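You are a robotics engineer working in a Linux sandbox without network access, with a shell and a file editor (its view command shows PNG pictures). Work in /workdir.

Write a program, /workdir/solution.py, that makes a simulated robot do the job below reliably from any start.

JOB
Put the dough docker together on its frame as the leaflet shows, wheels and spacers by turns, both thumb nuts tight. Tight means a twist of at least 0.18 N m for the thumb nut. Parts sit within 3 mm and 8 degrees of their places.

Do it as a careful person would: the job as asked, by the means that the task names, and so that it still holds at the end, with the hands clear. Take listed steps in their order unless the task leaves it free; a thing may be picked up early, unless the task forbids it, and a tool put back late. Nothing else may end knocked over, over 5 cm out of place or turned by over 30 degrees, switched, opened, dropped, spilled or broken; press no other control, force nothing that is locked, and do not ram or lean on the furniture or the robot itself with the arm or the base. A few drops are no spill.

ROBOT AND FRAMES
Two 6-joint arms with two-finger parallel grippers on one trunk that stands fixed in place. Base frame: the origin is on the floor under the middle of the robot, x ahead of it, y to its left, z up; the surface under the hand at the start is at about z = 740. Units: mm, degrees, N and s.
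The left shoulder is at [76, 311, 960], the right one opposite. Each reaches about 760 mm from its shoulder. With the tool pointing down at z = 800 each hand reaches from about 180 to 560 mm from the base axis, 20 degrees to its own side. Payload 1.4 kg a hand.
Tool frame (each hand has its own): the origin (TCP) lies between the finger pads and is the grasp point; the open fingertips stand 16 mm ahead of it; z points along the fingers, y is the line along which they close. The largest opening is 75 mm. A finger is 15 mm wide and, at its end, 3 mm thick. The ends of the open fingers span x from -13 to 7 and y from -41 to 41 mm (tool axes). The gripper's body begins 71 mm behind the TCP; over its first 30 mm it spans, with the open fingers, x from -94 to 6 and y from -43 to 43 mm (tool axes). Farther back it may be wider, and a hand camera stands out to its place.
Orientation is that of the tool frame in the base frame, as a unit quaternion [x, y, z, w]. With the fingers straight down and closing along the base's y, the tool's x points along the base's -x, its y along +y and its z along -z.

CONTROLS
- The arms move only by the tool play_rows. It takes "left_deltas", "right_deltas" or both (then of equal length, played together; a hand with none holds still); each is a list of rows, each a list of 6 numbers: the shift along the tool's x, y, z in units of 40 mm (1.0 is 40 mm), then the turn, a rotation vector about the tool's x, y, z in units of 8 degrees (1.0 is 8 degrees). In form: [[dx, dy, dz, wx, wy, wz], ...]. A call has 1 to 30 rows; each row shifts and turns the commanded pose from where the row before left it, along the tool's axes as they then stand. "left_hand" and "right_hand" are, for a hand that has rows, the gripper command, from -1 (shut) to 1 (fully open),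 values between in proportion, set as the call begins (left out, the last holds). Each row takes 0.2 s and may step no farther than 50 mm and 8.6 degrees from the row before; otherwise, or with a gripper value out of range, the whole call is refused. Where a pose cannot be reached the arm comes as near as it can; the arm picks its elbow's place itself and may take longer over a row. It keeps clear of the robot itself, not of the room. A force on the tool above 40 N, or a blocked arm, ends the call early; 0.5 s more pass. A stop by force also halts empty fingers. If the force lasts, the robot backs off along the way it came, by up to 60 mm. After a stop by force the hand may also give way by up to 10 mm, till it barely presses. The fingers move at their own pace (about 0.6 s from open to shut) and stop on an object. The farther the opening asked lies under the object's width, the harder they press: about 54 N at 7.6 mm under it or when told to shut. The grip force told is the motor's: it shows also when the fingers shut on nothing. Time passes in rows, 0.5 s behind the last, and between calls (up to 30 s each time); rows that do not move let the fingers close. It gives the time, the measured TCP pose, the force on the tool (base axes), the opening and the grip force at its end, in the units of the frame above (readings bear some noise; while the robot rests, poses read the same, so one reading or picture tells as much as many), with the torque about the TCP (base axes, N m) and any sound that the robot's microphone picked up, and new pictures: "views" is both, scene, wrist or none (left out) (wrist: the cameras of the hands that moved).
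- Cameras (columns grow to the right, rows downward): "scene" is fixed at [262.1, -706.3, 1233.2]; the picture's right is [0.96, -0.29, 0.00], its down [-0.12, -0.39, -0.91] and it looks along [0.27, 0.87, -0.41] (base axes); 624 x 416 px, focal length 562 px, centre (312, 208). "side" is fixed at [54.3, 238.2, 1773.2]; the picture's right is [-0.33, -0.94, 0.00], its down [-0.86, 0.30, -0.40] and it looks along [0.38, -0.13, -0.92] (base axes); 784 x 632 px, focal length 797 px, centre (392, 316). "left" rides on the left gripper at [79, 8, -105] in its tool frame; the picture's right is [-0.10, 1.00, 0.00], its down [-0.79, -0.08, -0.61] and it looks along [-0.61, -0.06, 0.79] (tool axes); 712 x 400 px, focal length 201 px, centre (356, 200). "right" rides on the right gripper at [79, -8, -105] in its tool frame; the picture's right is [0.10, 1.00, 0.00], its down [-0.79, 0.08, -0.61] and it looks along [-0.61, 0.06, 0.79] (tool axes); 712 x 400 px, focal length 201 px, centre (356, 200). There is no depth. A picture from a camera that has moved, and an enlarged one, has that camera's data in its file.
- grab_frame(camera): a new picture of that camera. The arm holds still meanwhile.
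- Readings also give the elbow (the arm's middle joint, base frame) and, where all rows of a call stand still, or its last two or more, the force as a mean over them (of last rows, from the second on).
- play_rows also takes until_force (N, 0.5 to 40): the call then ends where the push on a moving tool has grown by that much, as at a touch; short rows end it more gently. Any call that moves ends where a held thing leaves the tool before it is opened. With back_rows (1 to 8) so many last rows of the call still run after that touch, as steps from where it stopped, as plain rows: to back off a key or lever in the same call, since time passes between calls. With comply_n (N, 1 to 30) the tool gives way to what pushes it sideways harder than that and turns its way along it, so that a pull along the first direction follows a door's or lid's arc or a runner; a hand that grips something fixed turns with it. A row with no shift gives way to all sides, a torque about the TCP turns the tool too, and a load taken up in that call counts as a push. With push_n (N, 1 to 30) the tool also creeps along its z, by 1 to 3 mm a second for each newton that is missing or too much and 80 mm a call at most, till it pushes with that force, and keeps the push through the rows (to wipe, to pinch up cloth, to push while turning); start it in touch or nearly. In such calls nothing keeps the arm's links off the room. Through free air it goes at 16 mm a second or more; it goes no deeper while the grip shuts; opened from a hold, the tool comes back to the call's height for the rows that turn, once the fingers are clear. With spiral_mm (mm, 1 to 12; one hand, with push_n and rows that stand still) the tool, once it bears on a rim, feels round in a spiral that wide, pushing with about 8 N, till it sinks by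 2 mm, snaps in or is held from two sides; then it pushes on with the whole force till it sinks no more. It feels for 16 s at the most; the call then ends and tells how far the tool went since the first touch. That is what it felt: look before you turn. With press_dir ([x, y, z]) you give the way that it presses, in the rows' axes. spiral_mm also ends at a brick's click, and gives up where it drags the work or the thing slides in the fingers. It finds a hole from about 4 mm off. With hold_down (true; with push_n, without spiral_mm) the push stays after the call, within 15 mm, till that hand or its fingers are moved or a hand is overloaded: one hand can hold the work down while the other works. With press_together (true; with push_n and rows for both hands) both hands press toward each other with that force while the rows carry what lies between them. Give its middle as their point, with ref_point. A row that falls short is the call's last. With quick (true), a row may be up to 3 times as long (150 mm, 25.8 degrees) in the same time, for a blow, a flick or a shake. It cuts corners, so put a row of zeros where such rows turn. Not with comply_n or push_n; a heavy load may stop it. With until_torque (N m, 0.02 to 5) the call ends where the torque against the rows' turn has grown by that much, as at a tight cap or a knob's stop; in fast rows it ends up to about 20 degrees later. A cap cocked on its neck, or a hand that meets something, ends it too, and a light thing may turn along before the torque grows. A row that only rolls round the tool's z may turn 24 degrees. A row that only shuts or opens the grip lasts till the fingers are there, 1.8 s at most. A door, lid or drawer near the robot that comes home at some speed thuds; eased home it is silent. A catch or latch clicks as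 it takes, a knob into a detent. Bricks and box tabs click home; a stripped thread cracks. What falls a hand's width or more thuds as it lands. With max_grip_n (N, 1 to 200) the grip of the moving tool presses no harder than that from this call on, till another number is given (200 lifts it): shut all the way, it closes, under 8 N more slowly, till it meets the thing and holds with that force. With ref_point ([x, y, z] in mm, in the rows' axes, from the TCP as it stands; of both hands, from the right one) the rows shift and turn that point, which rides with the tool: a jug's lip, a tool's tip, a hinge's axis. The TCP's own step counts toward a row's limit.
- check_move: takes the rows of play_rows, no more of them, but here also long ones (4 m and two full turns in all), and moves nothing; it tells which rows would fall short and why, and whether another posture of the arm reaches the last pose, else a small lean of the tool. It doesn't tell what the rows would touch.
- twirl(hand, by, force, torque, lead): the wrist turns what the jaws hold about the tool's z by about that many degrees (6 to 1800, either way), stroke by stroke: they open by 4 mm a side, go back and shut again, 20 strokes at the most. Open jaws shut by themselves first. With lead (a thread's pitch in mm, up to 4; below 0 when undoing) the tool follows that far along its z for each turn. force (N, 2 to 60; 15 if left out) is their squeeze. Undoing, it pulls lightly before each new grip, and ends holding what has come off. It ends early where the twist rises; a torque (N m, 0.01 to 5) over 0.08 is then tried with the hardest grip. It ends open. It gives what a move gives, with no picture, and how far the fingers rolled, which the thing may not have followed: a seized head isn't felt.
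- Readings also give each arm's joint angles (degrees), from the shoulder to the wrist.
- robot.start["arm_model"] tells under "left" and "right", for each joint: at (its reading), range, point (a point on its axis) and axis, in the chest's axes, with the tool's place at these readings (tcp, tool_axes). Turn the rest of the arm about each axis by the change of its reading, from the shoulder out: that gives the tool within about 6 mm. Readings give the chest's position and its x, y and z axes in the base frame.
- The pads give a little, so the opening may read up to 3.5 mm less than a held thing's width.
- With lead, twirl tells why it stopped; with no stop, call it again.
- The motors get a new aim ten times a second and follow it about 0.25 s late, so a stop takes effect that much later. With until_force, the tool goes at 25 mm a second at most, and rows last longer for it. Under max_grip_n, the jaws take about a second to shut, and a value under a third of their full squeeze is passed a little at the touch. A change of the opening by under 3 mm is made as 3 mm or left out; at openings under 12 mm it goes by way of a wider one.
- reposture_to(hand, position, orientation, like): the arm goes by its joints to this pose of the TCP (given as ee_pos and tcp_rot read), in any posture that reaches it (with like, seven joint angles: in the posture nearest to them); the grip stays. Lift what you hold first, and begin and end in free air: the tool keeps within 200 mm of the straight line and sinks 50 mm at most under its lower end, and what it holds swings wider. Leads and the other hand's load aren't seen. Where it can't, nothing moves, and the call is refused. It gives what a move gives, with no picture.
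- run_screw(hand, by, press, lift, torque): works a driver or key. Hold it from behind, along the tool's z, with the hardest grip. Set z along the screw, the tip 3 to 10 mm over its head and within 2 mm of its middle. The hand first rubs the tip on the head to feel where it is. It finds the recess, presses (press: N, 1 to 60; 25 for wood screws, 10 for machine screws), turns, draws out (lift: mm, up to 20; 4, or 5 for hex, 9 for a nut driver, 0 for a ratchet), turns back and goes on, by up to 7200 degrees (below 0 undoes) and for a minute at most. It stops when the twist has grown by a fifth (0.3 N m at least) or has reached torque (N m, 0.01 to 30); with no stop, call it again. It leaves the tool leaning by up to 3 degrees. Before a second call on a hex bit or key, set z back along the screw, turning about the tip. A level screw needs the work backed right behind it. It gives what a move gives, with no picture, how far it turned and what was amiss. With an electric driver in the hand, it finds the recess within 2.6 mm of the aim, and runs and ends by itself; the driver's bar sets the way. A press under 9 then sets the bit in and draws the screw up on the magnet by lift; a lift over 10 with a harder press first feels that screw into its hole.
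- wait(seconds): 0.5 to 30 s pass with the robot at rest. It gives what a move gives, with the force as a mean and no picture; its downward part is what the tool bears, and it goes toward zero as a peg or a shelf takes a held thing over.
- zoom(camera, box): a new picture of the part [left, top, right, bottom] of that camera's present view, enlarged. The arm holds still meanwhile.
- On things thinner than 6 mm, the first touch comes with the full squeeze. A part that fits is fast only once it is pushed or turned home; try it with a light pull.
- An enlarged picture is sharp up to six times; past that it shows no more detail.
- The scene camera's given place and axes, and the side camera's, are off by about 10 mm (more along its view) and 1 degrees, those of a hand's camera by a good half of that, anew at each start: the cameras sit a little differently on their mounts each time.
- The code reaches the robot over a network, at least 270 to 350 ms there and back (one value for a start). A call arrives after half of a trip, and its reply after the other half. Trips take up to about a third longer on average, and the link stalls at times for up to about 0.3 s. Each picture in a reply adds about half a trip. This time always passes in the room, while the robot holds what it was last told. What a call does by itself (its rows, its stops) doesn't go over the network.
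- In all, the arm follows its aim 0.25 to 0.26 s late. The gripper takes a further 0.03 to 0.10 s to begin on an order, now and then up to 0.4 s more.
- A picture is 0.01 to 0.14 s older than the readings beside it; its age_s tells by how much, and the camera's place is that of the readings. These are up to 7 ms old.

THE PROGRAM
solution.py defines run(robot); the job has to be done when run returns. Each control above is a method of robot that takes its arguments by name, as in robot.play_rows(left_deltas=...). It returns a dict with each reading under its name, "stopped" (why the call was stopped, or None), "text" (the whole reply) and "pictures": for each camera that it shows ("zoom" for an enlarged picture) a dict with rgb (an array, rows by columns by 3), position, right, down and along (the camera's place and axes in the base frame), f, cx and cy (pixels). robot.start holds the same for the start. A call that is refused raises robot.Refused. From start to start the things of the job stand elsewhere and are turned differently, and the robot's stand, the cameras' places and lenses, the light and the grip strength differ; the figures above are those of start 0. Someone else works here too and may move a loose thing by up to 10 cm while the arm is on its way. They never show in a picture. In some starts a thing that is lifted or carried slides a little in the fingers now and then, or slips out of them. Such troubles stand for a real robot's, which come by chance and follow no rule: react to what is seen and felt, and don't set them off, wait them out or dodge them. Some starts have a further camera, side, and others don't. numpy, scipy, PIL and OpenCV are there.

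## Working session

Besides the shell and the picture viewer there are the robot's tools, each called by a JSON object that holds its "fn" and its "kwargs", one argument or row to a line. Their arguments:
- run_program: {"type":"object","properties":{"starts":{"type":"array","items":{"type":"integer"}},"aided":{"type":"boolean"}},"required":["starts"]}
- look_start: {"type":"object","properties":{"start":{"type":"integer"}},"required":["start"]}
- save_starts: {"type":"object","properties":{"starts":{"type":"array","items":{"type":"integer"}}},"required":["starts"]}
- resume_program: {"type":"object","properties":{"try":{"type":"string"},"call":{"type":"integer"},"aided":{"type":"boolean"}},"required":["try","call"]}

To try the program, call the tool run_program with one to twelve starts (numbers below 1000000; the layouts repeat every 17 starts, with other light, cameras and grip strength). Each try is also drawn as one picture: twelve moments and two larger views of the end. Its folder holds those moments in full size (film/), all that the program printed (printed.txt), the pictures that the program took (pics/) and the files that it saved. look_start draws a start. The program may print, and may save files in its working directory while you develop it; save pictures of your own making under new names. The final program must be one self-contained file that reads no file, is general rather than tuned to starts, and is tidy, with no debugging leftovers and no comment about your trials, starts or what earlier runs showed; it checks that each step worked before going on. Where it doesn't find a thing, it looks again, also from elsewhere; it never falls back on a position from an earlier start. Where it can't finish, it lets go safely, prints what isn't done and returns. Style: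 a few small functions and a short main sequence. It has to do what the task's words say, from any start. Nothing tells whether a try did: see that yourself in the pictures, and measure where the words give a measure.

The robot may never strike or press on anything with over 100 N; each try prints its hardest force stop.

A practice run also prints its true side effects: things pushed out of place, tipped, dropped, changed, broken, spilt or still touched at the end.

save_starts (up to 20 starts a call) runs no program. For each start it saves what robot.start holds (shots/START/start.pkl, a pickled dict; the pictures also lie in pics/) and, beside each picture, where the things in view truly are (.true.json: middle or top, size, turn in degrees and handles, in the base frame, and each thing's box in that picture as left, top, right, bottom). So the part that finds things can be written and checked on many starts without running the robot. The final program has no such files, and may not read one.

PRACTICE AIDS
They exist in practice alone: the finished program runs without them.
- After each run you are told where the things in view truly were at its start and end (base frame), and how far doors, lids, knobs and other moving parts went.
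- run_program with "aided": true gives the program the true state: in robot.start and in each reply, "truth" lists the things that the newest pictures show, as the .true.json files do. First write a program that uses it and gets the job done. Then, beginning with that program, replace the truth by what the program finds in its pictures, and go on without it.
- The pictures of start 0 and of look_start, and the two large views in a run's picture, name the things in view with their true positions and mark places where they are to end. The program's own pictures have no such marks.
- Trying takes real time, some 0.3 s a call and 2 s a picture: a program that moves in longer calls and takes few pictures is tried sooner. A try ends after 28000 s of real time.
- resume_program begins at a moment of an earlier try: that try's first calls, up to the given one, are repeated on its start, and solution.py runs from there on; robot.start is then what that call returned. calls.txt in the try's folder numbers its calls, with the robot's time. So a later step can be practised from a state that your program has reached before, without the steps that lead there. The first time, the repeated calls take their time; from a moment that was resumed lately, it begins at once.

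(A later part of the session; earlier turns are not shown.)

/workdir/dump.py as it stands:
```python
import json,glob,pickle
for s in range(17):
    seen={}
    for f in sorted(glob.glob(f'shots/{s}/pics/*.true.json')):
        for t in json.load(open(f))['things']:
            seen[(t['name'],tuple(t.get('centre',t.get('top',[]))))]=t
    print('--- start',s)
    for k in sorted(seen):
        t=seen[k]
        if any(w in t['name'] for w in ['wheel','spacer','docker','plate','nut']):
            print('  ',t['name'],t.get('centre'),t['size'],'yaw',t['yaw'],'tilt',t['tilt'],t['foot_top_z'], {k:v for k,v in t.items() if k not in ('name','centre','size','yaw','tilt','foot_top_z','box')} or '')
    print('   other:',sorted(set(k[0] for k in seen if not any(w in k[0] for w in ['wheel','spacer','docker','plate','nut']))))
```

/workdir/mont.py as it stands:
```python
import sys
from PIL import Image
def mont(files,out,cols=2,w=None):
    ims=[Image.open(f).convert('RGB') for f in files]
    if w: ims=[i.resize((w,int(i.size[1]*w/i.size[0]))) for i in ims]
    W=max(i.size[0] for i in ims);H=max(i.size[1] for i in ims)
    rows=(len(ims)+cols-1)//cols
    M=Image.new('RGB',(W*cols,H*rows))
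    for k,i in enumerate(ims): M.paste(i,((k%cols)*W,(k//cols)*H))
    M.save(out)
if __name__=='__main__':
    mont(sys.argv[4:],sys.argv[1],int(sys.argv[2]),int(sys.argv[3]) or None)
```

```bash
cd /workdir; cat src/i_work.py src/j_nut.py
```

```text
# ---------------------------------------------------------------- taking a part and setting it down

class Load:
    """A part between an arm's fingers; making one shuts them on it."""

    def __init__(self, bench, arm, thing, T):
        self.bench, self.arm, self.thing, self.kind = bench, arm, thing, thing.kind
        self.origin, self.held, bench.load = arm.goal, inv(arm.pose) @ T, self
        arm.grip(0, 6, max_grip_n=self.kind.squeeze)

    @property
    def pose(self):
        return self.arm.pose @ self.held

    @property
    def gripped(self):
        return -6 < self.arm.opening - self.kind.width < 2.5

    def tool(self, T):
        return T @ inv(self.held)

    def check(self, doubt=4):
        """Sees how the part lies in the fingers."""
        if not self.gripped:
            raise Trouble(f'the {self.kind.name} is not in the fingers')
        seen = measure(self.arm, self.kind, self.pose, doubt, self.bench.screens(self.thing))
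        self.held = inv(self.arm.pose) @ seen

    def carry(self, T):
        self.arm.travel(self.tool(T), apply(self.held, self.kind.hull))
        self.check(8)

    def release(self):
        self.thing.pose, self.bench.load = self.pose, None
        self.arm.grip(self.kind.opening)


def choose(bench, kind, seat):
    """The plan for the handiest part of a kind, or for shifting the handle if that covers the parts."""
    if not bench.loose(kind):
        bench.survey([kind])
    plans = [plan(bench, thing, seat) for thing in bench.loose(kind)]
    if not any(p.cost < np.inf for p in plans):
        plans = [plan(bench, thing, dict(STEPS)[HANDLE], aside=True) for thing in bench.loose(HANDLE)]
    if not any(p.cost < np.inf for p in plans):
        raise Trouble(f'no {kind.name} was found where a hand can take it')
    return min(plans, key=lambda p: p.cost)


def approach(bench, way):
    """Brings the hand over a part; returns where it sees the part, or None if the plan no longer suits."""
    arm, thing, planned = way.arm, way.thing, way.thing.pose @ way.spin
    bench.use(arm)
    arm.travel(arm.raised(planned @ way.hold, 45), opening=thing.kind.opening)
    seen = bench.revise(arm, thing)
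    turns = norm(twist(inv(planned) @ seen @ thing.kind.spins)[:, 3:], axis=1)
    spin = thing.kind.spins[np.argmin(turns)]
    cost = hand_costs(bench, arm, thing, (thing.pose @ spin @ way.hold)[None])[0]
    DBG('  approach', (seen - planned)[:3, 3], np.degrees(turns.min()), 'cost', cost)
    return seen @ spin if turns.min() < 12 * DEG and cost < way.cost + 1.5 else None


def take(bench, way, seen):
    arm, thing, kind = way.arm, way.thing, way.thing.kind
    arm.move(shifted(seen @ way.hold, 22 * Z), mm=15)
    arm.move(shifted(seen @ way.hold, 12 * Z), mm=5)
    seen = measure(arm, kind, seen, 5, bench.screens(thing))
    arm.move(seen @ way.hold, mm=3)
    arm.settle(1.5, 2)
    DBG('  at hold', arm.miss)
    bench.failed.append(arm.goal)
    load = Load(bench, arm, thing, seen)
    DBG('  width', arm.opening)
    if not load.gripped:
        raise Trouble(f'the fingers missed the {kind.name}')
    arm.move(arm.raised(arm.goal, 35), mm=12)
    load.check(6)
    bench.failed.pop()
    return load


def set_down(bench, load, rest):
    arm, rests = load.arm, rest @ load.kind.spins
    costs = hand_costs(bench, arm, load.thing, load.tool(shifted(rests, 4 * Z)))
    if costs.min() == np.inf:
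        raise Trouble(f'the {load.kind.name} lies badly in the fingers')
    rest = rests[np.argmin(costs)]
    load.carry(shifted(rest, 25 * Z))
    arm.move(load.tool(shifted(rest, -Z)), mm=5, free=False)
    load.release()
    arm.move(arm.raised(arm.goal, 45), mm=12)


def fetch(bench, kind, seat):
    """Gets a part into a hand in such a way that it can be put on the frame."""
    for _ in range(8):
        way = choose(bench, kind, seat)
        DBG('plan', describe(bench, way), 't', way.arm.robot.t)
        if (seen := approach(bench, way)) is not None:
            load = take(bench, way, seen)
            if way.rest is None:
                return load
            set_down(bench, load, way.rest)
    raise Trouble(f'no good hold was had on a {kind.name}')


# ---------------------------------------------------------------- putting a part on the frame

class Station:
    """An arm at a part's seat. Depths are those of the part's mouth below the stud's tip."""

    def __init__(self, bench, arm, thing, seat):
        self.bench, self.arm, self.thing, self.kind, self.seat = bench, arm, thing, thing.kind, seat
        self.frame = bench.nest         # where this arm sees it
        self.tip = np.r_[seat[:2, 3], STUD_TOP]
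        self.full = STUD_TOP - seat[2, 3] - thing.kind.mouth

    def pose(self, depth):
        return self.frame @ shifted(self.seat, (self.full - depth) * Z)

    def landmarks(self, eye):
        """The outline of the frame and of the round parts last put on it, as far as the eye sees them."""
        bench = self.bench
        parts = {thing: inv(bench.nest) @ thing.pose for thing in bench.things
                 if thing.kind in PARTS and not thing.loose}
        marks = sorted((thing for thing in parts if thing.kind in ROUND and thing is not self.thing),
                       key=lambda thing: thing.place[2])[-2:]
        if bench.load:
            parts[self.thing] = inv(self.frame) @ bench.load.pose

        def screens(but=None):
            return [solid.placed(T) for thing, T in parts.items() if thing is not but for solid in thing.kind.solids]

        rows = [clear_of(screens(), frame_outline(eye), eye, (-150, 0))]
        for mark in marks:
            outline = moved(toneless(mark.kind.outline(at(inv(parts[mark]), eye))), parts[mark])
            rows.append(clear_of(screens(mark) + NEST.solids[2:], outline[::2], eye, (-150, 0)))
        return np.vstack(rows)

    def sight(self, whole=False):
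        """Finds the frame, or only its upper part, as the camera now sees it; tells whether it did."""
        height, half, doubt, turn = (50, (45, 75, 65), 12, 0.015) if whole else (90, (10, 35, 25), 3, 0.003)
        picture = self.arm.look(corners(shifted(self.frame, height * Z), half))
        T = inv(picture.pose) @ self.frame
        outline = self.landmarks(inv(T)[:3, 3])
        outline = outline[picture.shows(picture.project(apply(T, outline[:, :3])))]
        seen, share = match(picture, lambda eye: outline, self.frame, doubt, turn)
        SHOW(picture, seen, lambda eye: outline, 'tips')
        if share > 0.55:
            self.frame = seen
        DBG('  sight', share, at(inv(self.bench.nest) @ seen, self.tip) - self.tip, np.degrees(twist(inv(self.bench.nest) @ seen)[3:]), *(('error', self.error) if self.bench.load else ()), 'miss', self.arm.miss, TRUE_ERROR(self))
        return share > 0.55

    def arrive(self):
        if not self.sight(whole=True):
            raise Trouble('the frame is not to be seen in its nest')
        self.sight()

    def find(self, depth, doubt=4):
        """How deep the part sits, once it has been let go at about this depth."""
        self.sight()
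        turn = rot(bearing(self.thing.pose[:3, 0]) * Z) if self.kind in ROUND else (self.bench.nest @ self.seat)[:3, :3]
        guess = self.frame @ inv(self.bench.nest) @ pose(turn)
        guess[:3, 3] = self.pose(depth)[:3, 3]
        seen = measure(self.arm, self.kind, guess, doubt, self.bench.screens(self.thing), self.kind.play)
        seen = inv(self.frame) @ seen
        off = seen[:3, 3] - self.seat[:3, 3]
        DBG('  found', off, np.degrees(np.arccos(abs(seen[2, 2]))))
        if norm(off[:2]) > 4 or abs(self.full - off[2] - depth) > 3 or abs(seen[2, 2]) < np.cos(7 * DEG):
            raise Trouble(f'the {self.kind.name} does not sit on its stud')
        self.thing.pose = self.bench.nest @ shifted(seen, -off * [1, 1, 0])
        return self.full - off[2]

    def sits(self, depth):
        with suppress(Trouble):
            return self.find(depth, 6) > 0
        return False


class Descent(Station):
    """The way of a held part down its stud."""

    def __init__(self, bench, load, seat):
        super().__init__(bench, load.arm, load.thing, seat)
        self.load, arm = load, load.arm
        seats = seat_options(bench, load.kind, seat, 6)[0]
        gaps = np.arange(1, max(2, self.full - 30), 8)
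        tools = load.tool(shifted(seats, gaps[:, None, None] * Z))
        costs = hand_costs(bench, arm, load.thing, tools) + gaps[:, None] / 12
        costs += np.where(arm.room(load.tool(shifted(seats, (self.full + 12) * Z))) > DEG, 0, np.inf)
        if load.kind in ROUND:
            costs += np.square(wrap(bearing(-tools[..., :3, 0]) - arm.azimuth(seats[0, :3, 3])) / (50 * DEG))
        if costs.min() == np.inf:
            raise Trouble(f'the {load.kind.name} lies badly in the fingers')
        g, s = np.unravel_index(np.argmin(costs), costs.shape)
        self.seat, self.last = inv(bench.nest) @ seats[s], self.full - gaps[g]
        self.goal = THREAD if load.kind is NUT else self.full
        DBG('  descent cost', costs.min(), 'gap', gaps[g], 'heading', np.degrees(bearing(-tools[g, s, :3, 0])))

    @property
    def error(self):
        """From the stud's tip to the part's mouth, in the frame's axes."""
        return at(inv(self.frame) @ self.load.pose, self.kind.mouth * self.seat[2, :3]) - self.tip

    @property
    def depth(self):
        return -self.error[2]

    def go(self, depth, aside=np.zeros(3), **options):
        self.arm.move(self.load.tool(shifted(self.pose(depth), aside)), **options)

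    def push(self, depth, aside=np.zeros(3)):
        """Goes on down from where the part truly is."""
        self.arm.move(shifted(self.arm.goal, aside - min(depth - self.depth, 12) * Z), mm=1.5, free=False)

    def look(self):
        self.load.check()
        return self.sight()

    def peck(self):
        """Tries the part on the stud's tip; tells whether it went on."""
        self.push(5.5, -self.error * [0.5, 0.5, 0])
        if abs(self.depth) > 1 and self.depth < 3.5:
            self.push(5)
        DBG('  peck', self.error)
        if self.depth > 1.5 and (self.depth < 4.5 or self.kind is NUT):
            with suppress(Trouble):
                self.look()
        return self.depth > 2

    def enter(self):
        """Lines the part up over the stud, again and again until it goes on."""
        self.load.carry(self.pose(-16))
        self.arrive()
        for _ in range(30):
            self.go(-12, mm=5, free=False)
            self.go(-4, mm=3)
            if self.look() and norm(self.error[:2]) < 1.2 and self.peck():
                return
        raise Trouble(f'the {self.kind.name} would not go on its stud')

    def ease(self, shoulder, tries):
        """Feels its way over a shoulder of the stud; tells whether it got past."""
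        for k in range(tries):
            aside = 0.3 * np.sqrt(k % 12) * rot(2.4 * k * Z) @ X
            if k:
                self.go(shoulder - 6, aside, mm=4, free=False)
                if k % 6 == 1:
                    self.look()
            if self.depth < shoulder - 4:
                self.go(shoulder - 2, aside, mm=2, free=False)
            before = self.error
            self.push(shoulder + 4.5)
            DBG('  lower', shoulder, k, before, self.error, self.arm.reply[self.arm.side + '_ft_force'])
            if self.depth > shoulder + 1.5:
                return True
        return False

    def lower(self):
        """Lets the part down as far as the hand can go."""
        tries = 4 if self.kind in ROUND else 20
        if not all(self.ease(shoulder, tries) for shoulder in (13, 19)[:1 + (self.kind is HANDLE)]):
            return
        for depth in np.linspace(self.depth, self.last, int(2 + abs(self.last - self.depth) / 15))[1:]:
            self.go(depth, mm=4, free=False)
            DBG('  down', depth, self.error, self.arm.reply[self.arm.side + '_ft_force'])
            if self.depth < depth - 6:
                return

    def let_go(self):
        """Lowers and releases the part, anew if it stays caught on the way; tells whether it is seen at its goal."""
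        bench, thing = self.bench, self.thing
        for _ in range(4):
            if self.kind is not NUT:
                with suppress(Trouble):
                    self.lower()
            held = self.depth
            self.load.release()
            thing.pose, thing.loose = bench.nest @ inv(self.frame) @ thing.pose, False
            if self.sits(self.goal):
                return True
            if self.kind is NUT or not self.sits(held):
                break
            DBG('  CAUGHT', held)
            self.load = Load(bench, self.arm, thing, self.frame @ inv(bench.nest) @ thing.pose)
        return False

    def leave(self):
        """One finger is under the handle's grip, so there the hand draws back instead of rising."""
        self.arm.move(shifted(self.arm.goal, -40 * self.arm.goal[:3, 2] if self.kind is HANDLE else 30 * Z), mm=10)


def put_on(bench, kind, seat):
    """Puts a part of this kind in its seat, or a nut on its thread, and returns it."""
    descent = Descent(bench, fetch(bench, kind, seat), seat)
    descent.enter()
    seated = descent.let_go()
    descent.leave()
    if not seated and not descent.sits(descent.goal):
        bench.things.remove(descent.thing)
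        raise Trouble(f'the {kind.name} is not to be seen in its place')
    DBG('SEATED', kind.name, 't', descent.arm.robot.t)
    return descent.thing


def recover(bench):
    """Puts back what the hand holds, forgets where a lost part was, and lifts the hand."""
    arm, load = bench.busy, bench.load
    if load and load.gripped and load.thing.loose:
        with suppress(Trouble):
            arm.travel(shifted(load.origin, 2 * Z), apply(load.held, load.kind.hull))
    if load:
        if not load.gripped and load.thing.loose:
            bench.things.remove(load.thing)
        load.release()
    elif arm.opening < NUT.opening:
        arm.grip(NUT.opening)
    arm.move(arm.raised(arm.goal, 45), mm=12)


def persist(bench, step, *arguments):
    """Tries a step until it works, within reason."""
    for tries_left in reversed(range(7)):
        try:
            return step(bench, *arguments)
        except Trouble as trouble:
            DBG('TROUBLE', trouble)
            with suppress(Trouble):
                recover(bench)
            if not tries_left:
                raise
# ---------------------------------------------------------------- tightening a nut

STROKE_STEP = 7         # degrees a row
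TWIST = 0.3             # N m beyond the joints' friction


class Screwing(Station):
    """A nut is turned down in strokes: fast ones while it is well above the plate, then row by row."""

    def __init__(self, bench, thing, seat):
        sweeps = {arm: self.sweep(bench, arm, thing, seat) for arm in bench.arms}
        arm = max(sweeps, key=lambda arm: len(sweeps[arm]) + 3 * (arm is bench.busy))
        if len(sweeps[arm]) < 6:
            raise Trouble('there is no room to turn the thumb nut')
        super().__init__(bench, arm, thing, seat)
        self.tools, self.idle, self.wary = sweeps[arm], [0.1], False
        self.depth = self.full - (thing.place - at(bench.nest, seat[:3, 3]))[2]

    @staticmethod
    def sweep(bench, arm, thing, seat):
        """The longest clockwise stroke round a seated nut: poses of the tool in the nest's axes."""
        azimuth, best = (arm.azimuth(thing.place) - bearing(bench.nest[:3, 0])) / DEG, []
        for tilt in (38, 43, 47):
            tools = pinches(seat[:3, 3] - 4.5 * Z, azimuth + STROKE_STEP * np.arange(8, -9, -1), [tilt])
            runs, count = ndimage.label(hand_costs(bench, arm, thing, bench.nest @ tools, 10) < 2.5)
            best = max([best] + [tools[runs == k + 1] for k in range(count)], key=len)
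        DBG('  sweep', arm.side, len(best))
        return best

    def path(self, lower=0):
        return self.frame @ shifted(self.tools, (self.full - self.depth - lower) * Z)

    def turn(self, rows, **options):
        """Turns the gripped nut, pressing the frame lightly into its nest; returns the twist beyond friction."""
        ran = self.arm.play(self.path(2)[rows], free=False, **options)
        DBG('   turned', rows[-1], self.arm.opening, self.arm.miss, self.arm.reply[self.arm.side + '_wrist_torque'], self.arm.reply[self.arm.side + '_ft_force'])
        if self.arm.opening < NUT.width - 6:
            raise Trouble('the fingers slipped off the thumb nut')
        self.idle.append(self.arm.reply[self.arm.side + '_wrist_torque'][2])
        twist = self.idle[-1] - min(np.median(self.idle[:-1]), 0.25)
        self.wary |= not ran or twist > TWIST / 3
        PROBE(self, twist)
        return twist

    def creep(self):
        """A stroke row by row, with a new grip before slipping fingers can roll off; tells whether it ended tight."""
        strained = 0
        for row in range(1, len(self.tools)):
            twist = self.turn([row])
            if twist > 0.55:
                return True
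            strained += twist > TWIST / 3
            if strained == 2:
                strained = 0
                self.arm.grip(NUT.opening)
                self.arm.grip(0, 5)
        return False

    def stroke(self):
        """Grips the nut and turns it; unless it is tight then, opens and goes back."""
        arm, count = self.arm, len(self.tools)
        arm.grip(0, 5, max_grip_n=50)
        fast, self.wary = not self.wary and self.depth < self.full - 2.7, False
        if fast:
            self.turn(range(count), until_torque=0.25)
        elif self.creep():
            return True
        row = np.argmin(norm(twist(inv(self.path()) @ arm.pose)[:, 3:], axis=1))
        self.depth += PITCH * STROKE_STEP * row / 360
        arm.play([arm.goal] * 2 + list(self.path()[row::-1]), opening=NUT.opening + 2)
        return False


def tighten(bench, thing, seat):
    work = Screwing(bench, thing, seat)
    arm = work.arm
    bench.use(arm)
    arm.travel(work.path(-25)[0], opening=NUT.opening + 2)
    work.arrive()
    arm.move(work.path()[0], mm=5)
    for count in range(700 // len(work.tools)):
        if count % 4 == 0:
            arm.settle(1.5, 1)
            work.depth = max(work.find(work.depth), THREAD)
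            DBG('  stroke', count, 'depth', work.depth)
        if work.stroke():
            arm.grip(NUT.opening + 2)
            depth = work.find(work.depth)
            DBG('TIGHT', count, work.depth, depth, 't', arm.robot.t)
            return arm.move(arm.raised(arm.goal, 35), mm=10)
    raise Trouble('the thumb nut would not go tight')
```

```bash
cd /workdir; cat exp16.py; cat exp14.py; cat cp.py cfg.py; cat stat.sh; cat t18.py; cat vmap.py; cat t31.py; cat build.sh
```

```text
def run(robot):
    import os
    robot=Spy(robot);DBG(os.getcwd())
    try:n=int(os.getcwd().split('start')[-1].split('/')[0])
    except ValueError:n=int(abs(robot.start['left_ee_pos'][0])*10)
    steps=STEPS[9:] if n==6 else STEPS if n%2 else STEPS[:9]+STEPS[:8:-1]
    arms=[Arm(robot,h) for h in('left','right')]
    for a in arms:park(a)
    nest=find_nest(arms);nest=calibrate(arms,nest);DBG('nest',nest[:3,3],robot.t)
    bench=Bench(arms,nest);bench.survey([LEAFLET,BOARD]+PARTS)
    CHECKPOINT(bench,'survey')
    try:
        for k,(kind,seat) in enumerate(steps):
            thing=persist(bench,put_on,kind,seat)
            if kind is NUT:
                CHECKPOINT(bench,f'latched{k}')
                persist(bench,tighten,thing,seat)
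            CHECKPOINT(bench,f'step{k}')
    except Trouble as t:print('gave up',k,t)
    for a in arms:park(a)
    print(robot.t,time.process_time())
def run(robot):
    bench=find_cp(robot);arm=bench.busy;seat=STEPS[9][1]
    nut=min(bench.of(NUT),key=lambda t:norm(t.place-at(bench.nest,seat[:3,3])));nut.loose=False
    try:
        persist(bench,tighten,nut,seat)
        CHECKPOINT(bench,'step9')
        kind,seat=STEPS[10]
        nut=persist(bench,put_on,kind,seat)
        CHECKPOINT(bench,'latched2')
        persist(bench,tighten,nut,seat)
    except Trouble as t:print('gave up',t)
    for a in bench.arms:park(a)
def find_cp(robot):
    import glob
    def d(f):
        a=pickle.load(open(f,'rb'))['arms'];return sum(norm(a[s]['read_pose'][:3,3]-robot.start[s+'_ee_pos']) for s in a)
    f=min(glob.glob('/workdir/runs/%s/cp_%s.pkl'%FROM),key=d);DBG(f,d(f))
    return RESTORE(f,robot)
FROM=('021_*','s25')
#!/bin/bash
# per part: sightings, pecks, shoulder tries
for f in runs/$1/log.txt; do echo -n "$(basename $(dirname $f)): "; awk '/^plan/{a=$3} /descent cost/{g=$5;h=$7;s=0;p=0;l=0;m=0} /  sight/{s++} /  peck/{p++} /  lower 1[0-9] /{l++} /  lower (2[0-9]|[3-9][0-9])[ .]/{if($3>0)m++} /TROUBLE/{printf "[T %s %s %s %s] ",$3,$4,$5,$6} /SEATED/{printf "%s%s g%d h%d s%d p%d l%d m%d | ",substr($2,1,2),a,g,h,s,p,l,m} END{print ""}' $f; done
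from t10 import *
import sys
def describe_old(b,p):
    if not np.isfinite(p.cost):return '%s@%d,%d INF'%(p.thing.kind.name[:2],*p.thing.place[:2])
    G=p.thing.pose@p.spin@p.hold;z=G[:3,2];x=-G[:3,0]
    return '%s@%d,%d %s c%.1f t%d h%d%s'%(p.thing.kind.name[:2],*p.thing.place[:2],p.arm.side[0],p.cost,np.degrees(np.arcsin(-G[2,0])),np.degrees(wrap(bearing(np.cross(G[:3,1],Z))-p.arm.azimuth(G[:3,3]))),'' if p.rest is None else ' ->%d,%d y%d T%d'%(*p.rest[:2,3],np.degrees(bearing(p.rest[:3,0])),np.degrees(np.arccos(p.rest[2,2]))))
if __name__=='__main__':
  for f in sorted(glob.glob(f'runs/{sys.argv[1]}/cp_survey.pkl')):
    b=RESTORE(f);out=[];t0=time.time()
    for kind,seat in STEPS:
        loose=[t for t in b.of(kind) if t.loose]
        if not loose:out.append('missing');continue
        for k in range(3):
            p=min((plan(b,t,seat) for t in loose),key=lambda p:p.cost);out.append(describe(b,p))
            if p.rest is None:break
            p.thing.pose=p.rest if not .7<p.rest[2,2]<.99 else pose(p=[*p.rest[:2,3],740-kind.mouth])
        p.thing.pose=b.nest@seat;p.thing.loose=False
    print(f.split('/')[1],' | '.join(out),'%.0fs'%(time.time()-t0),flush=True)
import glob,json,os,pickle,numpy as np
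from PIL import Image
def vmap(run):
    """v-file -> raw picture path"""
    c=f'runs/{run}/vmap.pkl'
    if os.path.exists(c):return pickle.load(open(c,'rb'))
    P=sorted(glob.glob(f'runs/{run}/pics/*_zoom.png'),key=lambda f:int(os.path.basename(f).split('_')[0]))
    th=lambda im:np.asarray(im.convert('RGB').resize((89,50),Image.BOX),np.float32)
    T=np.array([th(Image.open(f).rotate(180)) for f in P]);M={};j=0
    for v in sorted(glob.glob(f'runs/{run}/v*.jpg'),key=lambda f:int(os.path.basename(f)[1:].split('_')[0])):
        d=np.median(abs(T[j:j+40]-th(Image.open(v))).sum(-1).reshape(-1,4450),1)+abs(T[j:j+40]-th(Image.open(v))).mean((1,2,3))
        k=j+int(np.argmin(d));M[os.path.basename(v)]=P[k];j=k
    pickle.dump(M,open(c,'wb'));return M
def shot(f):
    d=json.load(open(f[:-3]+'json'));d['rgb']=np.array(Image.open(f).convert('RGB'));return d
if __name__=='__main__':
    import sys
    for r in sys.argv[1:]:M=vmap(r);print(r,len(M))
exec(open('solution.py').read())
from vmap import *
ims=[]
for run,v in(('027_start4','v129_id_handl.jpg'),('027_start4','v122_id_handl.jpg'),('027_start1','v150_id_side .jpg'),('027_start7',None)):
    b=RESTORE(f'runs/{run}/cp_survey.pkl');arm=b.arms[0];M=vmap(run)
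    if v is None:v=[k for k in M if 'id_handl' in k][1]
    p=Picture(shot(M[v]));arm.read_pose=p.read_pose@inv(arm.nominal_mount);p.pose=arm.camera;im=p.rgb.astype(np.uint8).copy()
    for dy,c in((525,(0,255,0)),(545,(255,0,0)),(565,(0,0,255))):
        q=apply(inv(p.pose)@b.nest,[(x,dy,-19) for x in range(-300,400,10)])
        for u in p.project(q[q[:,2]>10]):cv2.circle(im,tuple(u.astype(int)),1,c,-1)
    ims.append(im[::-1,::-1])
Image.fromarray(np.vstack([np.hstack(ims[:2]),np.hstack(ims[2:])])).save('a.png')
#!/bin/bash
# usage: build.sh extra.py...
cat src/[a-c]_*.py src/dev.py src/[d-y]_*.py "$@" > solution.py; python3 -m py_compile solution.py
```

```bash
cd /workdir; ls runs/027_start6/ | sed -n 1,60p | tr '\n' ' '; echo; sed -n 1,70p runs/027_start6/log.txt; python3 mont.py a.png 3 520 runs/027_start6/v02[6-9]*.jpg runs/027_start6/v03[0-4]*.jpg
```

```text
calls.txt cp_latched0.pkl cp_latched1.pkl cp_step0.pkl cp_step1.pkl cp_survey.pkl film film.png joints.pkl log.txt pics printed.txt solution.py v001_id_frame.jpg v002_id_frame.jpg v003_id_frame.jpg v004_id_leafl.jpg v005_id_board.jpg v006_id_handl.jpg v007_id_wheel.jpg v008_id_wheel.jpg v009_id_wheel.jpg v010_id_wheel.jpg v011_id_space.jpg v012_id_space.jpg v013_id_thumb.jpg v014_id_thumb.jpg v015_id_side .jpg v016_id_side .jpg v017_id_side .jpg v018_id_space.jpg v019_id_side .jpg v020_id_side .jpg v021_id_side .jpg v022_id_side .jpg v023_id_side .jpg v024_id_side .jpg v025_id_side .jpg v026_id_thumb.jpg v027_m_thumb.jpg v028_id_thumb.jpg v029_m_thumb.jpg v030_id_thumb.jpg v031_m_thumb.jpg v032_id_thumb.jpg v033_m_thumb.jpg v034_m_thumb.jpg v035_m_thumb.jpg v036_tips.jpg v037_tips.jpg v038_m_thumb.jpg v039_tips.jpg v040_m_thumb.jpg v041_tips.jpg v042_tips.jpg v043_m_thumb.jpg v044_tips.jpg v045_tips.jpg v046_tips.jpg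 v047_m_thumb.jpg 
/workdir/runs/027_start6
  identify frame [586. 136.] 0.58 None
  identify frame [469. 139.] 0.58 None
  identify frame [ 517. -107.] 0.93 [510.14 -72.92 762.34]
fingers [np.float64(0.94), np.float64(0.54), np.float64(0.94), np.float64(0.41), np.float64(0.94)] [ 0.27  1.62 -7.34]
calib [-14.49   0.4    0.  ] [array([-0.05,  0.29,  0.54,  1.15, -1.43,  0.52]), array([0., 0., 0., 0., 0., 0.])] rms 0.06
calib [-0.69  5.7   0.03] [array([ 0.1 ,  0.02,  0.67,  1.71, -1.  ,  2.3 ]), array([0., 0., 0., 0., 0., 0.])] rms 1.05
fingers [np.float64(0.95), np.float64(0.95), np.float64(0.95), np.float64(0.95), np.float64(0.95)] [-0.19  1.19  1.75]
calib [8.67 9.88 0.03] [array([-1.12,  0.19,  0.39,  1.97, -1.06,  2.87]), array([ 0.18, -0.81,  0.79, -0.42, -0.15,  1.96])] rms 0.79
calib [3.51 5.73 0.  ] [array([-1.88,  0.04,  0.6 ,  1.94, -1.13,  2.34]), array([ 1.11, -0.17,  0.5 , -1.34,  0.8 ,  2.34])] rms 0.76
nest [507.14 -51.21 759.  ] 61.50
view left (-25, 250, 1040, 22) ['leaflet', 'board', 'handle', 'wheel', 'spacer', 'thumb nut', 'side plate']
  identify leaflet [707.08 -46.16] 0.88 [736.99  56.75 726.34]
  identify board [531.   187.79] 0.99 [504.78 221.07 749.66]
  identify handle [525.   283.79] 0.91 [485.3  203.45 753.79]
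  identify wheel [ 405.   -130.21] 0.73 [ 404.7  -131.88  745.8 ]
  identify wheel [ 327.   -262.21] 0.72 [ 326.21 -261.2   746.01]
  identify wheel [ 525.   -259.21] 0.73 [ 526.57 -264.29  742.68]
  identify wheel [ 633.   -106.21] 0.60 [ 633.7  -116.03  744.42]
  identify spacer [411.   -58.21] 1.00 [418.69 -66.12 739.3 ]
  identify spacer [666.   -37.21] 0.99 [678.85 -43.63 740.93]
  identify thumb nut [495.   178.79] 0.85 [488.77 174.25 754.4 ]
  identify thumb nut [420.    82.79] 0.87 [428.55  74.05 747.34]
  identify side plate [468.   235.79] 0.70 None
  identify side plate [450.   100.79] 0.70 None
  identify side plate [ 465.   -346.21] 0.70 None
view left (-12, 430, 1000, 24) ['spacer', 'side plate']
  identify spacer [564.    10.79] 1.00 [570.94   3.91 742.03]
  identify side plate [459.   103.79] 0.70 None
  identify side plate [ 474.   -346.21] 0.70 None
  identify side plate [522.   100.79] 0.70 None
view left (-12, 230, 1030, 0) ['side plate']
  identify side plate [465.   235.79] 0.70 None
  identify side plate [450.   103.79] 0.70 None
  identify side plate [ 462.   -346.21] 0.70 None
view right (-25, 250, 1040, 22) ['side plate']
  identify side plate [459.   277.79] 0.89 [450.82 265.3  762.26]
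CHECKPOINT survey call 72 time 96.10
plan th@427,75 r c1.5 t37 h-24 t 96.10
  identify thumb nut [427.04  75.14] 0.62 [422.8   72.34 756.18]
  approach [-4.24 -2.8   6.59] 1.85 cost 0.72
  measure thumb nut 0.47 [ 0.89  1.86 -1.87] [-0.53  1.99 -1.27]
TROUBLE the thumb nut is not where it should be
plan th@422,72 r c1.5 t39 h-8 t 110.70
  identify thumb nut [422.8   72.34] 0.64 [424.97  69.96 755.67]
  approach [ 2.17 -2.39  5.99] 0.45 cost 0.72
  measure thumb nut 0.44 [ 1.9   2.25 -2.22] [-1.11 -0.72 -0.7 ]
TROUBLE the thumb nut is not where it should be
plan th@424,69 r c1.5 t39 h6 t 123.40
  identify thumb nut [424.97  69.96] 0.63 [426.64  68.55 755.9 ]
  approach [ 1.67 -1.4   6.19] 1.01 cost 0.72
  measure thumb nut 0.54 [ 1.61  3.72 -2.35] [-0.8   1.83  0.68]
TROUBLE the thumb nut is not where it should be
plan th@426,68 r c1.5 t39 h20 t 135.60
  identify thumb nut [426.64  68.55] 0.64 [428.95  69.34 754.84]
  approach [2.31 0.78 5.11] 0.91 cost 0.71
  measure thumb nut 0.96 [ 2.46  6.52 -2.87] [-0.08  1.78 -0.16]
  at hold [-0.14  0.16  0.49]
  width 25.90
  measure thumb nut 0.98 [0.21 0.88 0.41] [ 0.59 -0.09  0.64]
  descent cost 0.45 gap 1 heading 31.50
  measure thumb nut 0.97 [0.48 0.02 0.68] [-0.11  0.02 -0.32]
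  sight 0.92 [ 2.6  -2.04  1.29] [ 0.03 -0.26 -0.32] error [-1.98  2.49 15.27] miss [0.41 0.38 0.59] ('true', [-2.0, 28.0, 79.0], 'tilts', 0, 0, 'yaws', 30.0, -90.0)
  sight 0.89 [ 2.56 -2.14  1.2 ] [ 0.02 -0.23 -0.33] error [-1.96  2.47 15.25] miss [0.41 0.27 0.48] ('true', [-2.0, 28.0, 79.0], 'tilts', 0, 0, 'yaws', 30.0, -90.0)
  measure thumb nut 0.97 [0.06 0.26 0.49] [ 0.01 -0.15  0.23]
  sight 0.89 [ 2.16 -1.8   1.11] [ 0.02 -0.22 -0.26] error [-0.02 -0.45  4.4 ] miss [-0.4  -0.12  0.28] ('true', [0.0, 25.0, 68.0], 'tilts', 0, 0, 'yaws', 30.0, -90.0)
  peck [ 0.61 -0.34 -5.12]
  measure thumb nut 0.95 [ 0.1   0.33 -0.19] [ 0.02 -0.08  0.17]
  sight 0.96 [ 3.   -1.86  1.04] [ 0.07  0.   -0.25] error [-0.08  0.04 -5.22] miss [0.31 0.08 0.45] ('true', [0.0, 26.0, 59.0], 'tilts', 0, 0, 'yaws', 30.0, -90.0)
  sight 0.91 [ 3.1  -1.86  0.98] [ 0.07  0.02 -0.24] miss [0.43 0.06 0.34] ('true', [0.0, 26.0, 59.0], 'tilts', 0, 0, 'yaws', 30.0, -90.0)
```

View /workdir/a.png

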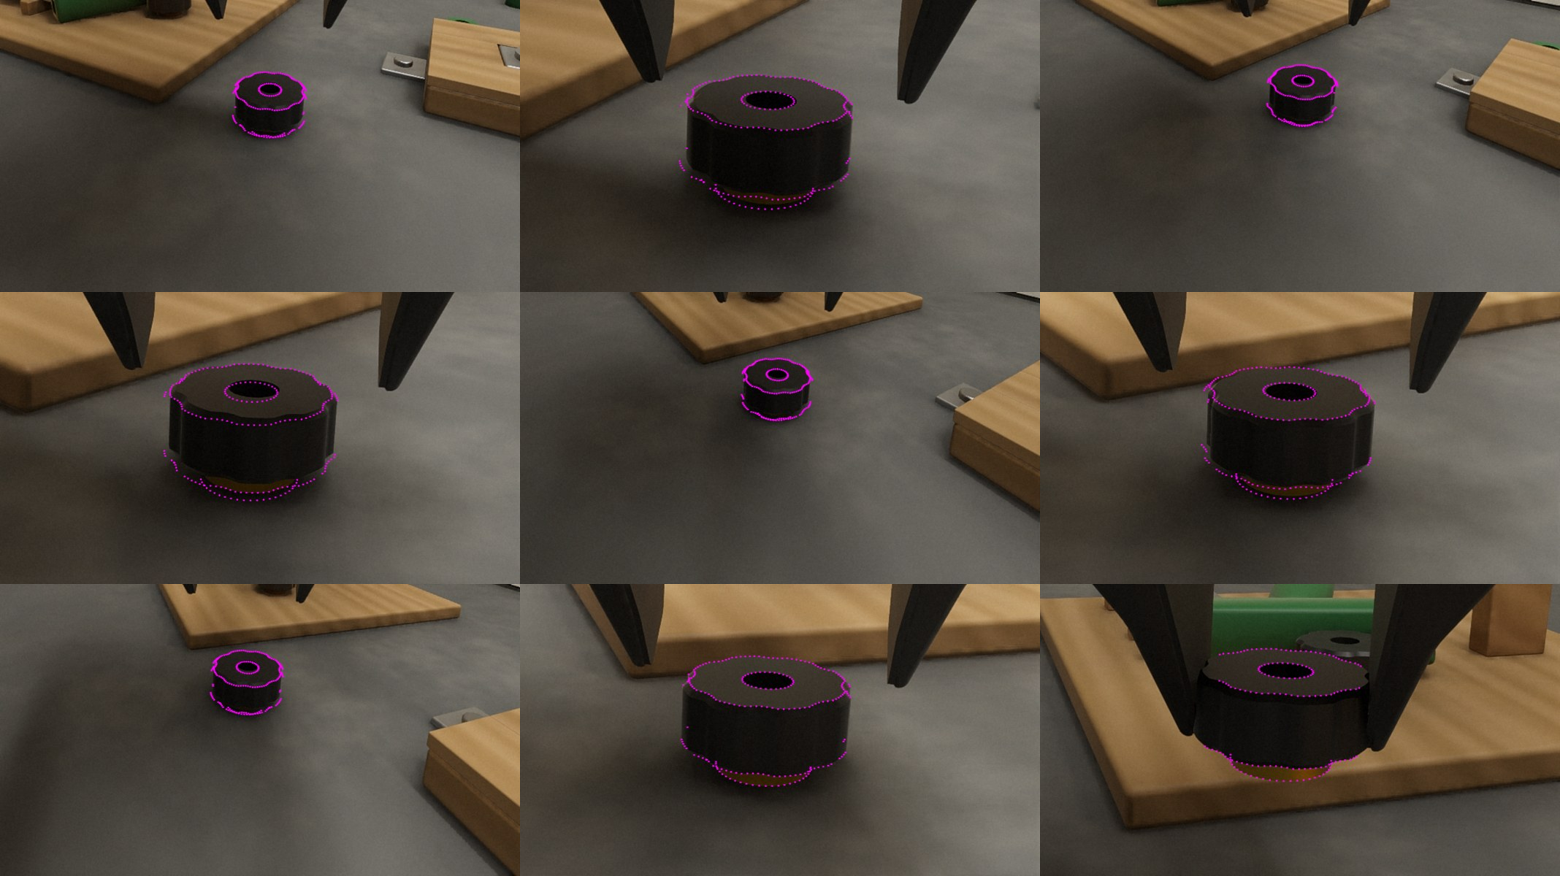

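```bash
cd /workdir; sed -n 1,60p runs/027_start3/log.txt | grep -n -E "identify (thumb|wheel)|view"; python3 mont.py a.png 3 520 runs/027_start3/v0{0,1,2}*_id_thumb.jpg; ls runs/027_start3/v0{0,1,2}*_id_thumb.jpg; python3 dump.py 2>/dev/null | head -60
```

```text
11:view left (-25, 250, 1040, 22) ['leaflet', 'board', 'handle', 'wheel', 'spacer', 'thumb nut', 'side plate']
15:  identify wheel [ 417.   -160.45] 0.70 [ 417.01 -163.31  744.14]
16:  identify wheel [ 336.   -157.45] 0.71 [ 336.28 -159.57  744.5 ]
17:  identify wheel [ 537.   -196.45] 0.71 [ 541.48 -201.38  742.46]
18:  identify wheel [ 597.   -274.45] 0.72 [ 603.93 -284.08  741.53]
20:  identify thumb nut [528.   211.55] 0.85 [521.5  212.35 756.74]
21:  identify thumb nut [354.   253.55] 0.58 None
22:  identify thumb nut [789.   238.55] 0.58 None
23:  identify thumb nut [747.   235.55] 0.58 None
27:view left (-12, 430, 1000, 24) ['spacer', 'thumb nut', 'side plate']
30:  identify thumb nut [756.   235.55] 0.58 None
31:  identify thumb nut [789.   238.55] 0.58 None
32:  identify thumb nut [483.    31.55] 0.66 [485.78  25.99 754.75]
36:view left (-12, 230, 1030, 0) ['side plate']
40:  identify wheel [ 335.59 -157.73] 0.76 [ 334.74 -164.26  749.56]
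runs/027_start3/v011_id_thumb.jpg
runs/027_start3/v012_id_thumb.jpg
runs/027_start3/v013_id_thumb.jpg
runs/027_start3/v014_id_thumb.jpg
runs/027_start3/v020_id_thumb.jpg
runs/027_start3/v021_id_thumb.jpg
runs/027_start3/v022_id_thumb.jpg
--- start 0
   docker handle [624.0, 320.0, 761.0] [128.0, 23.0, 89.0] yaw 126.0 tilt 87 [747.0, 775.0] 
   dough docker frame [507.0, 40.0, 810.0] [78.0, 26.0, 112.0] yaw -90.0 tilt 0 [754.0, 866.0] 
   side plate [487.0, 370.0, 761.0] [78.0, 26.0, 5.0] yaw -90.0 tilt 0 [759.0, 764.0] 
   spacer ring [390.0, 78.0, 746.0] [19.0, 18.0, 12.0] yaw 87.0 tilt 0 [740.0, 752.0] 
   spacer ring [390.0, 405.0, 746.0] [19.0, 18.0, 12.0] yaw -1.0 tilt 0 [740.0, 752.0] 
   spacer ring [580.0, 465.0, 746.0] [19.0, 18.0, 12.0] yaw -176.0 tilt 0 [740.0, 752.0] 
   spiked wheel [292.0, -45.0, 746.0] [55.0, 53.0, 12.0] yaw -132.0 tilt 0 [740.0, 752.0] 
   spiked wheel [419.0, -145.0, 746.0] [55.0, 53.0, 12.0] yaw -114.0 tilt 0 [740.0, 752.0] 
   spiked wheel [590.0, -178.0, 746.0] [55.0, 53.0, 12.0] yaw 177.0 tilt 0 [740.0, 752.0] 
   spiked wheel [594.0, -71.0, 746.0] [55.0, 53.0, 12.0] yaw 95.0 tilt 0 [740.0, 752.0] 
   thumb nut [340.0, 148.0, 747.0] [28.0, 27.0, 15.0] yaw -34.0 tilt 0 [740.0, 755.0] 
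   thumb nut [501.0, 156.0, 753.0] [28.0, 27.0, 15.0] yaw 176.0 tilt 90 [734.0, 772.0] 
   other: ['black olive', 'mozzarella slice', 'mushroom cap']
--- start 1
   docker handle [526.0, 334.0, 763.0] [128.0, 23.0, 89.0] yaw -111.0 tilt 90 [738.0, 788.0] 
   dough docker frame [507.0, -60.0, 810.0] [78.0, 26.0, 112.0] yaw -90.0 tilt 0 [754.0, 866.0] 
   side plate [391.0, 314.0, 761.0] [78.0, 26.0, 5.0] yaw -102.0 tilt 0 [759.0, 764.0] 
   spacer ring [304.0, -47.0, 746.0] [19.0, 18.0, 12.0] yaw 149.0 tilt 0 [740.0, 752.0] 
   spacer ring [433.0, -5.0, 746.0] [19.0, 18.0, 12.0] yaw 70.0 tilt 0 [740.0, 752.0] 
   spacer ring [624.0, 259.0, 746.0] [19.0, 18.0, 12.0] yaw 94.0 tilt 0 [740.0, 752.0] 
   spiked wheel [381.0, -155.0, 746.0] [55.0, 53.0, 12.0] yaw 104.0 tilt 0 [740.0, 752.0] 
   spiked wheel [477.0, -257.0, 746.0] [55.0, 53.0, 12.0] yaw 18.0 tilt 0 [740.0, 752.0] 
   spiked wheel [563.0, -255.0, 746.0] [55.0, 53.0, 12.0] yaw 71.0 tilt 0 [740.0, 752.0] 
   spiked wheel [629.0, -4.0, 746.0] [55.0, 53.0, 12.0] yaw 73.0 tilt 0 [740.0, 752.0] 
   thumb nut [320.0, 237.0, 752.0] [28.0, 27.0, 15.0] yaw -128.0 tilt 45 [733.0, 771.0] 
   thumb nut [434.0, 254.0, 757.0] [28.0, 27.0, 15.0] yaw 144.0 tilt 0 [750.0, 765.0] 
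   other: ['black olive', 'mozzarella slice', 'parts board']
--- start 2
   docker handle [382.0, 111.0, 751.0] [128.0, 23.0, 89.0] yaw 93.0 tilt 87 [738.0, 765.0] 
   dough docker frame [507.0, -60.0, 810.0] [78.0, 26.0, 112.0] yaw -90.0 tilt 0 [754.0, 866.0] 
   side plate [511.0, 289.0, 761.0] [78.0, 26.0, 5.0] yaw -95.0 tilt 0 [759.0, 764.0] 
   spacer ring [400.0, -190.0, 746.0] [19.0, 18.0, 12.0] yaw -151.0 tilt 0 [740.0, 752.0] 
   spacer ring [513.0, -270.0, 746.0] [19.0, 18.0, 12.0] yaw -109.0 tilt 0 [740.0, 752.0] 
   spacer ring [604.0, 17.0, 746.0] [19.0, 18.0, 12.0] yaw 113.0 tilt 0 [740.0, 752.0] 
   spiked wheel [378.0, -121.0, 746.0] [55.0, 53.0, 12.0] yaw 34.0 tilt 0 [740.0, 752.0] 
   spiked wheel [432.0, -298.0, 746.0] [55.0, 53.0, 12.0] yaw -140.0 tilt 0 [740.0, 752.0] 
   spiked wheel [597.0, -309.0, 746.0] [55.0, 53.0, 12.0] yaw -87.0 tilt 0 [740.0, 752.0] 
   spiked wheel [636.0, -166.0, 746.0] [55.0, 53.0, 12.0] yaw 154.0 tilt 0 [740.0, 752.0] 
   thumb nut [348.0, 297.0, 747.0] [28.0, 27.0, 15.0] yaw -174.0 tilt 0 [740.0, 755.0] 
   thumb nut [557.0, 214.0, 757.0] [28.0, 27.0, 15.0] yaw -159.0 tilt 0 [750.0, 765.0] 
   other: ['black olive', 'mozzarella slice', 'parts board']
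--- start 3
   docker handle [637.0, 100.0, 751.0] [128.0, 23.0, 89.0] yaw 65.0 tilt 87 [738.0, 765.0] 
   dough docker frame [507.0, -60.0, 810.0] [78.0, 26.0, 112.0] yaw -90.0 tilt 0 [754.0, 866.0] 
   side plate [501.0, 283.0, 761.0] [78.0, 26.0, 5.0] yaw -99.0 tilt 0 [759.0, 764.0] 
   spacer ring [419.0, 16.0, 746.0] [19.0, 18.0, 12.0] yaw 146.0 tilt 0 [740.0, 752.0] 
   spacer ring [615.0, -182.0, 746.0] [19.0, 18.0, 12.0] yaw 146.0 tilt 0 [740.0, 752.0] 
   spacer ring [639.0, -227.0, 746.0] [19.0, 18.0, 12.0] yaw -132.0 tilt 0 [740.0, 752.0] 
   spiked wheel [331.0, -166.0, 746.0] [55.0, 53.0, 12.0] yaw 169.0 tilt 0 [740.0, 752.0] 
   spiked wheel [412.0, -171.0, 746.0] [55.0, 53.0, 12.0] yaw 179.0 tilt 0 [740.0, 752.0] 
   spiked wheel [535.0, -211.0, 746.0] [55.0, 53.0, 12.0] yaw 5.0 tilt 0 [740.0, 752.0] 
   spiked wheel [597.0, -295.0, 746.0] [55.0, 53.0, 12.0] yaw -73.0 tilt 0 [740.0, 752.0] 
   thumb nut [364.0, 242.0, 747.0] [28.0, 27.0, 15.0] yaw -34.0 tilt 0 [740.0, 755.0] 
   thumb nut [520.0, 204.0, 757.0] [28.0, 27.0, 15.0] yaw 159.0 tilt 0 [750.0, 765.0] 
   other: ['black olive', 'mozzarella slice', 'parts board']
--- start 4
   docker handle [610.0, 356.0, 758.0] [128.0, 23.0, 89.0] yaw 26.0 tilt 76 [729.0, 787.0] 
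   dough docker frame [557.0, -60.0, 810.0] [78.0, 26.0, 112.0] yaw -90.0 tilt 0 [754.0, 866.0] 
   side plate [511.0, 302.0, 761.0] [78.0, 26.0, 5.0] yaw -97.0 tilt 0 [759.0, 764.0] Traceback (most recent call last):
  File "/workdir/mont.py", line 12, in <module>
    mont(sys.argv[4:],sys.argv[1],int(sys.argv[2]),int(sys.argv[3]) or None)
    ~~~~^^^^^^^^^^^^^^^^^^^^^^^^^^^^^^^^^^^^^^^^^^^^^^^^^^^^^^^^^^^^^^^^^^^^
  File "/workdir/mont.py", line 4, in mont
    ims=[Image.open(f).convert('RGB') for f in files]
         ~~~~~~~~~~^^^
    fp = builtins.open(filename, "rb")
FileNotFoundError: [Errno 2] No such file or directory: 'runs/027_start3/v00*_id_thumb.jpg'
ls: cannot access 'runs/027_start3/v00*_id_thumb.jpg': No such file or directory
```

```bash
cd /workdir; python3 mont.py a.png 3 520 runs/027_start3/v0{11,12,13,14,20,21,22}_id_thumb.jpg && echo ok
```

```text
ok
```

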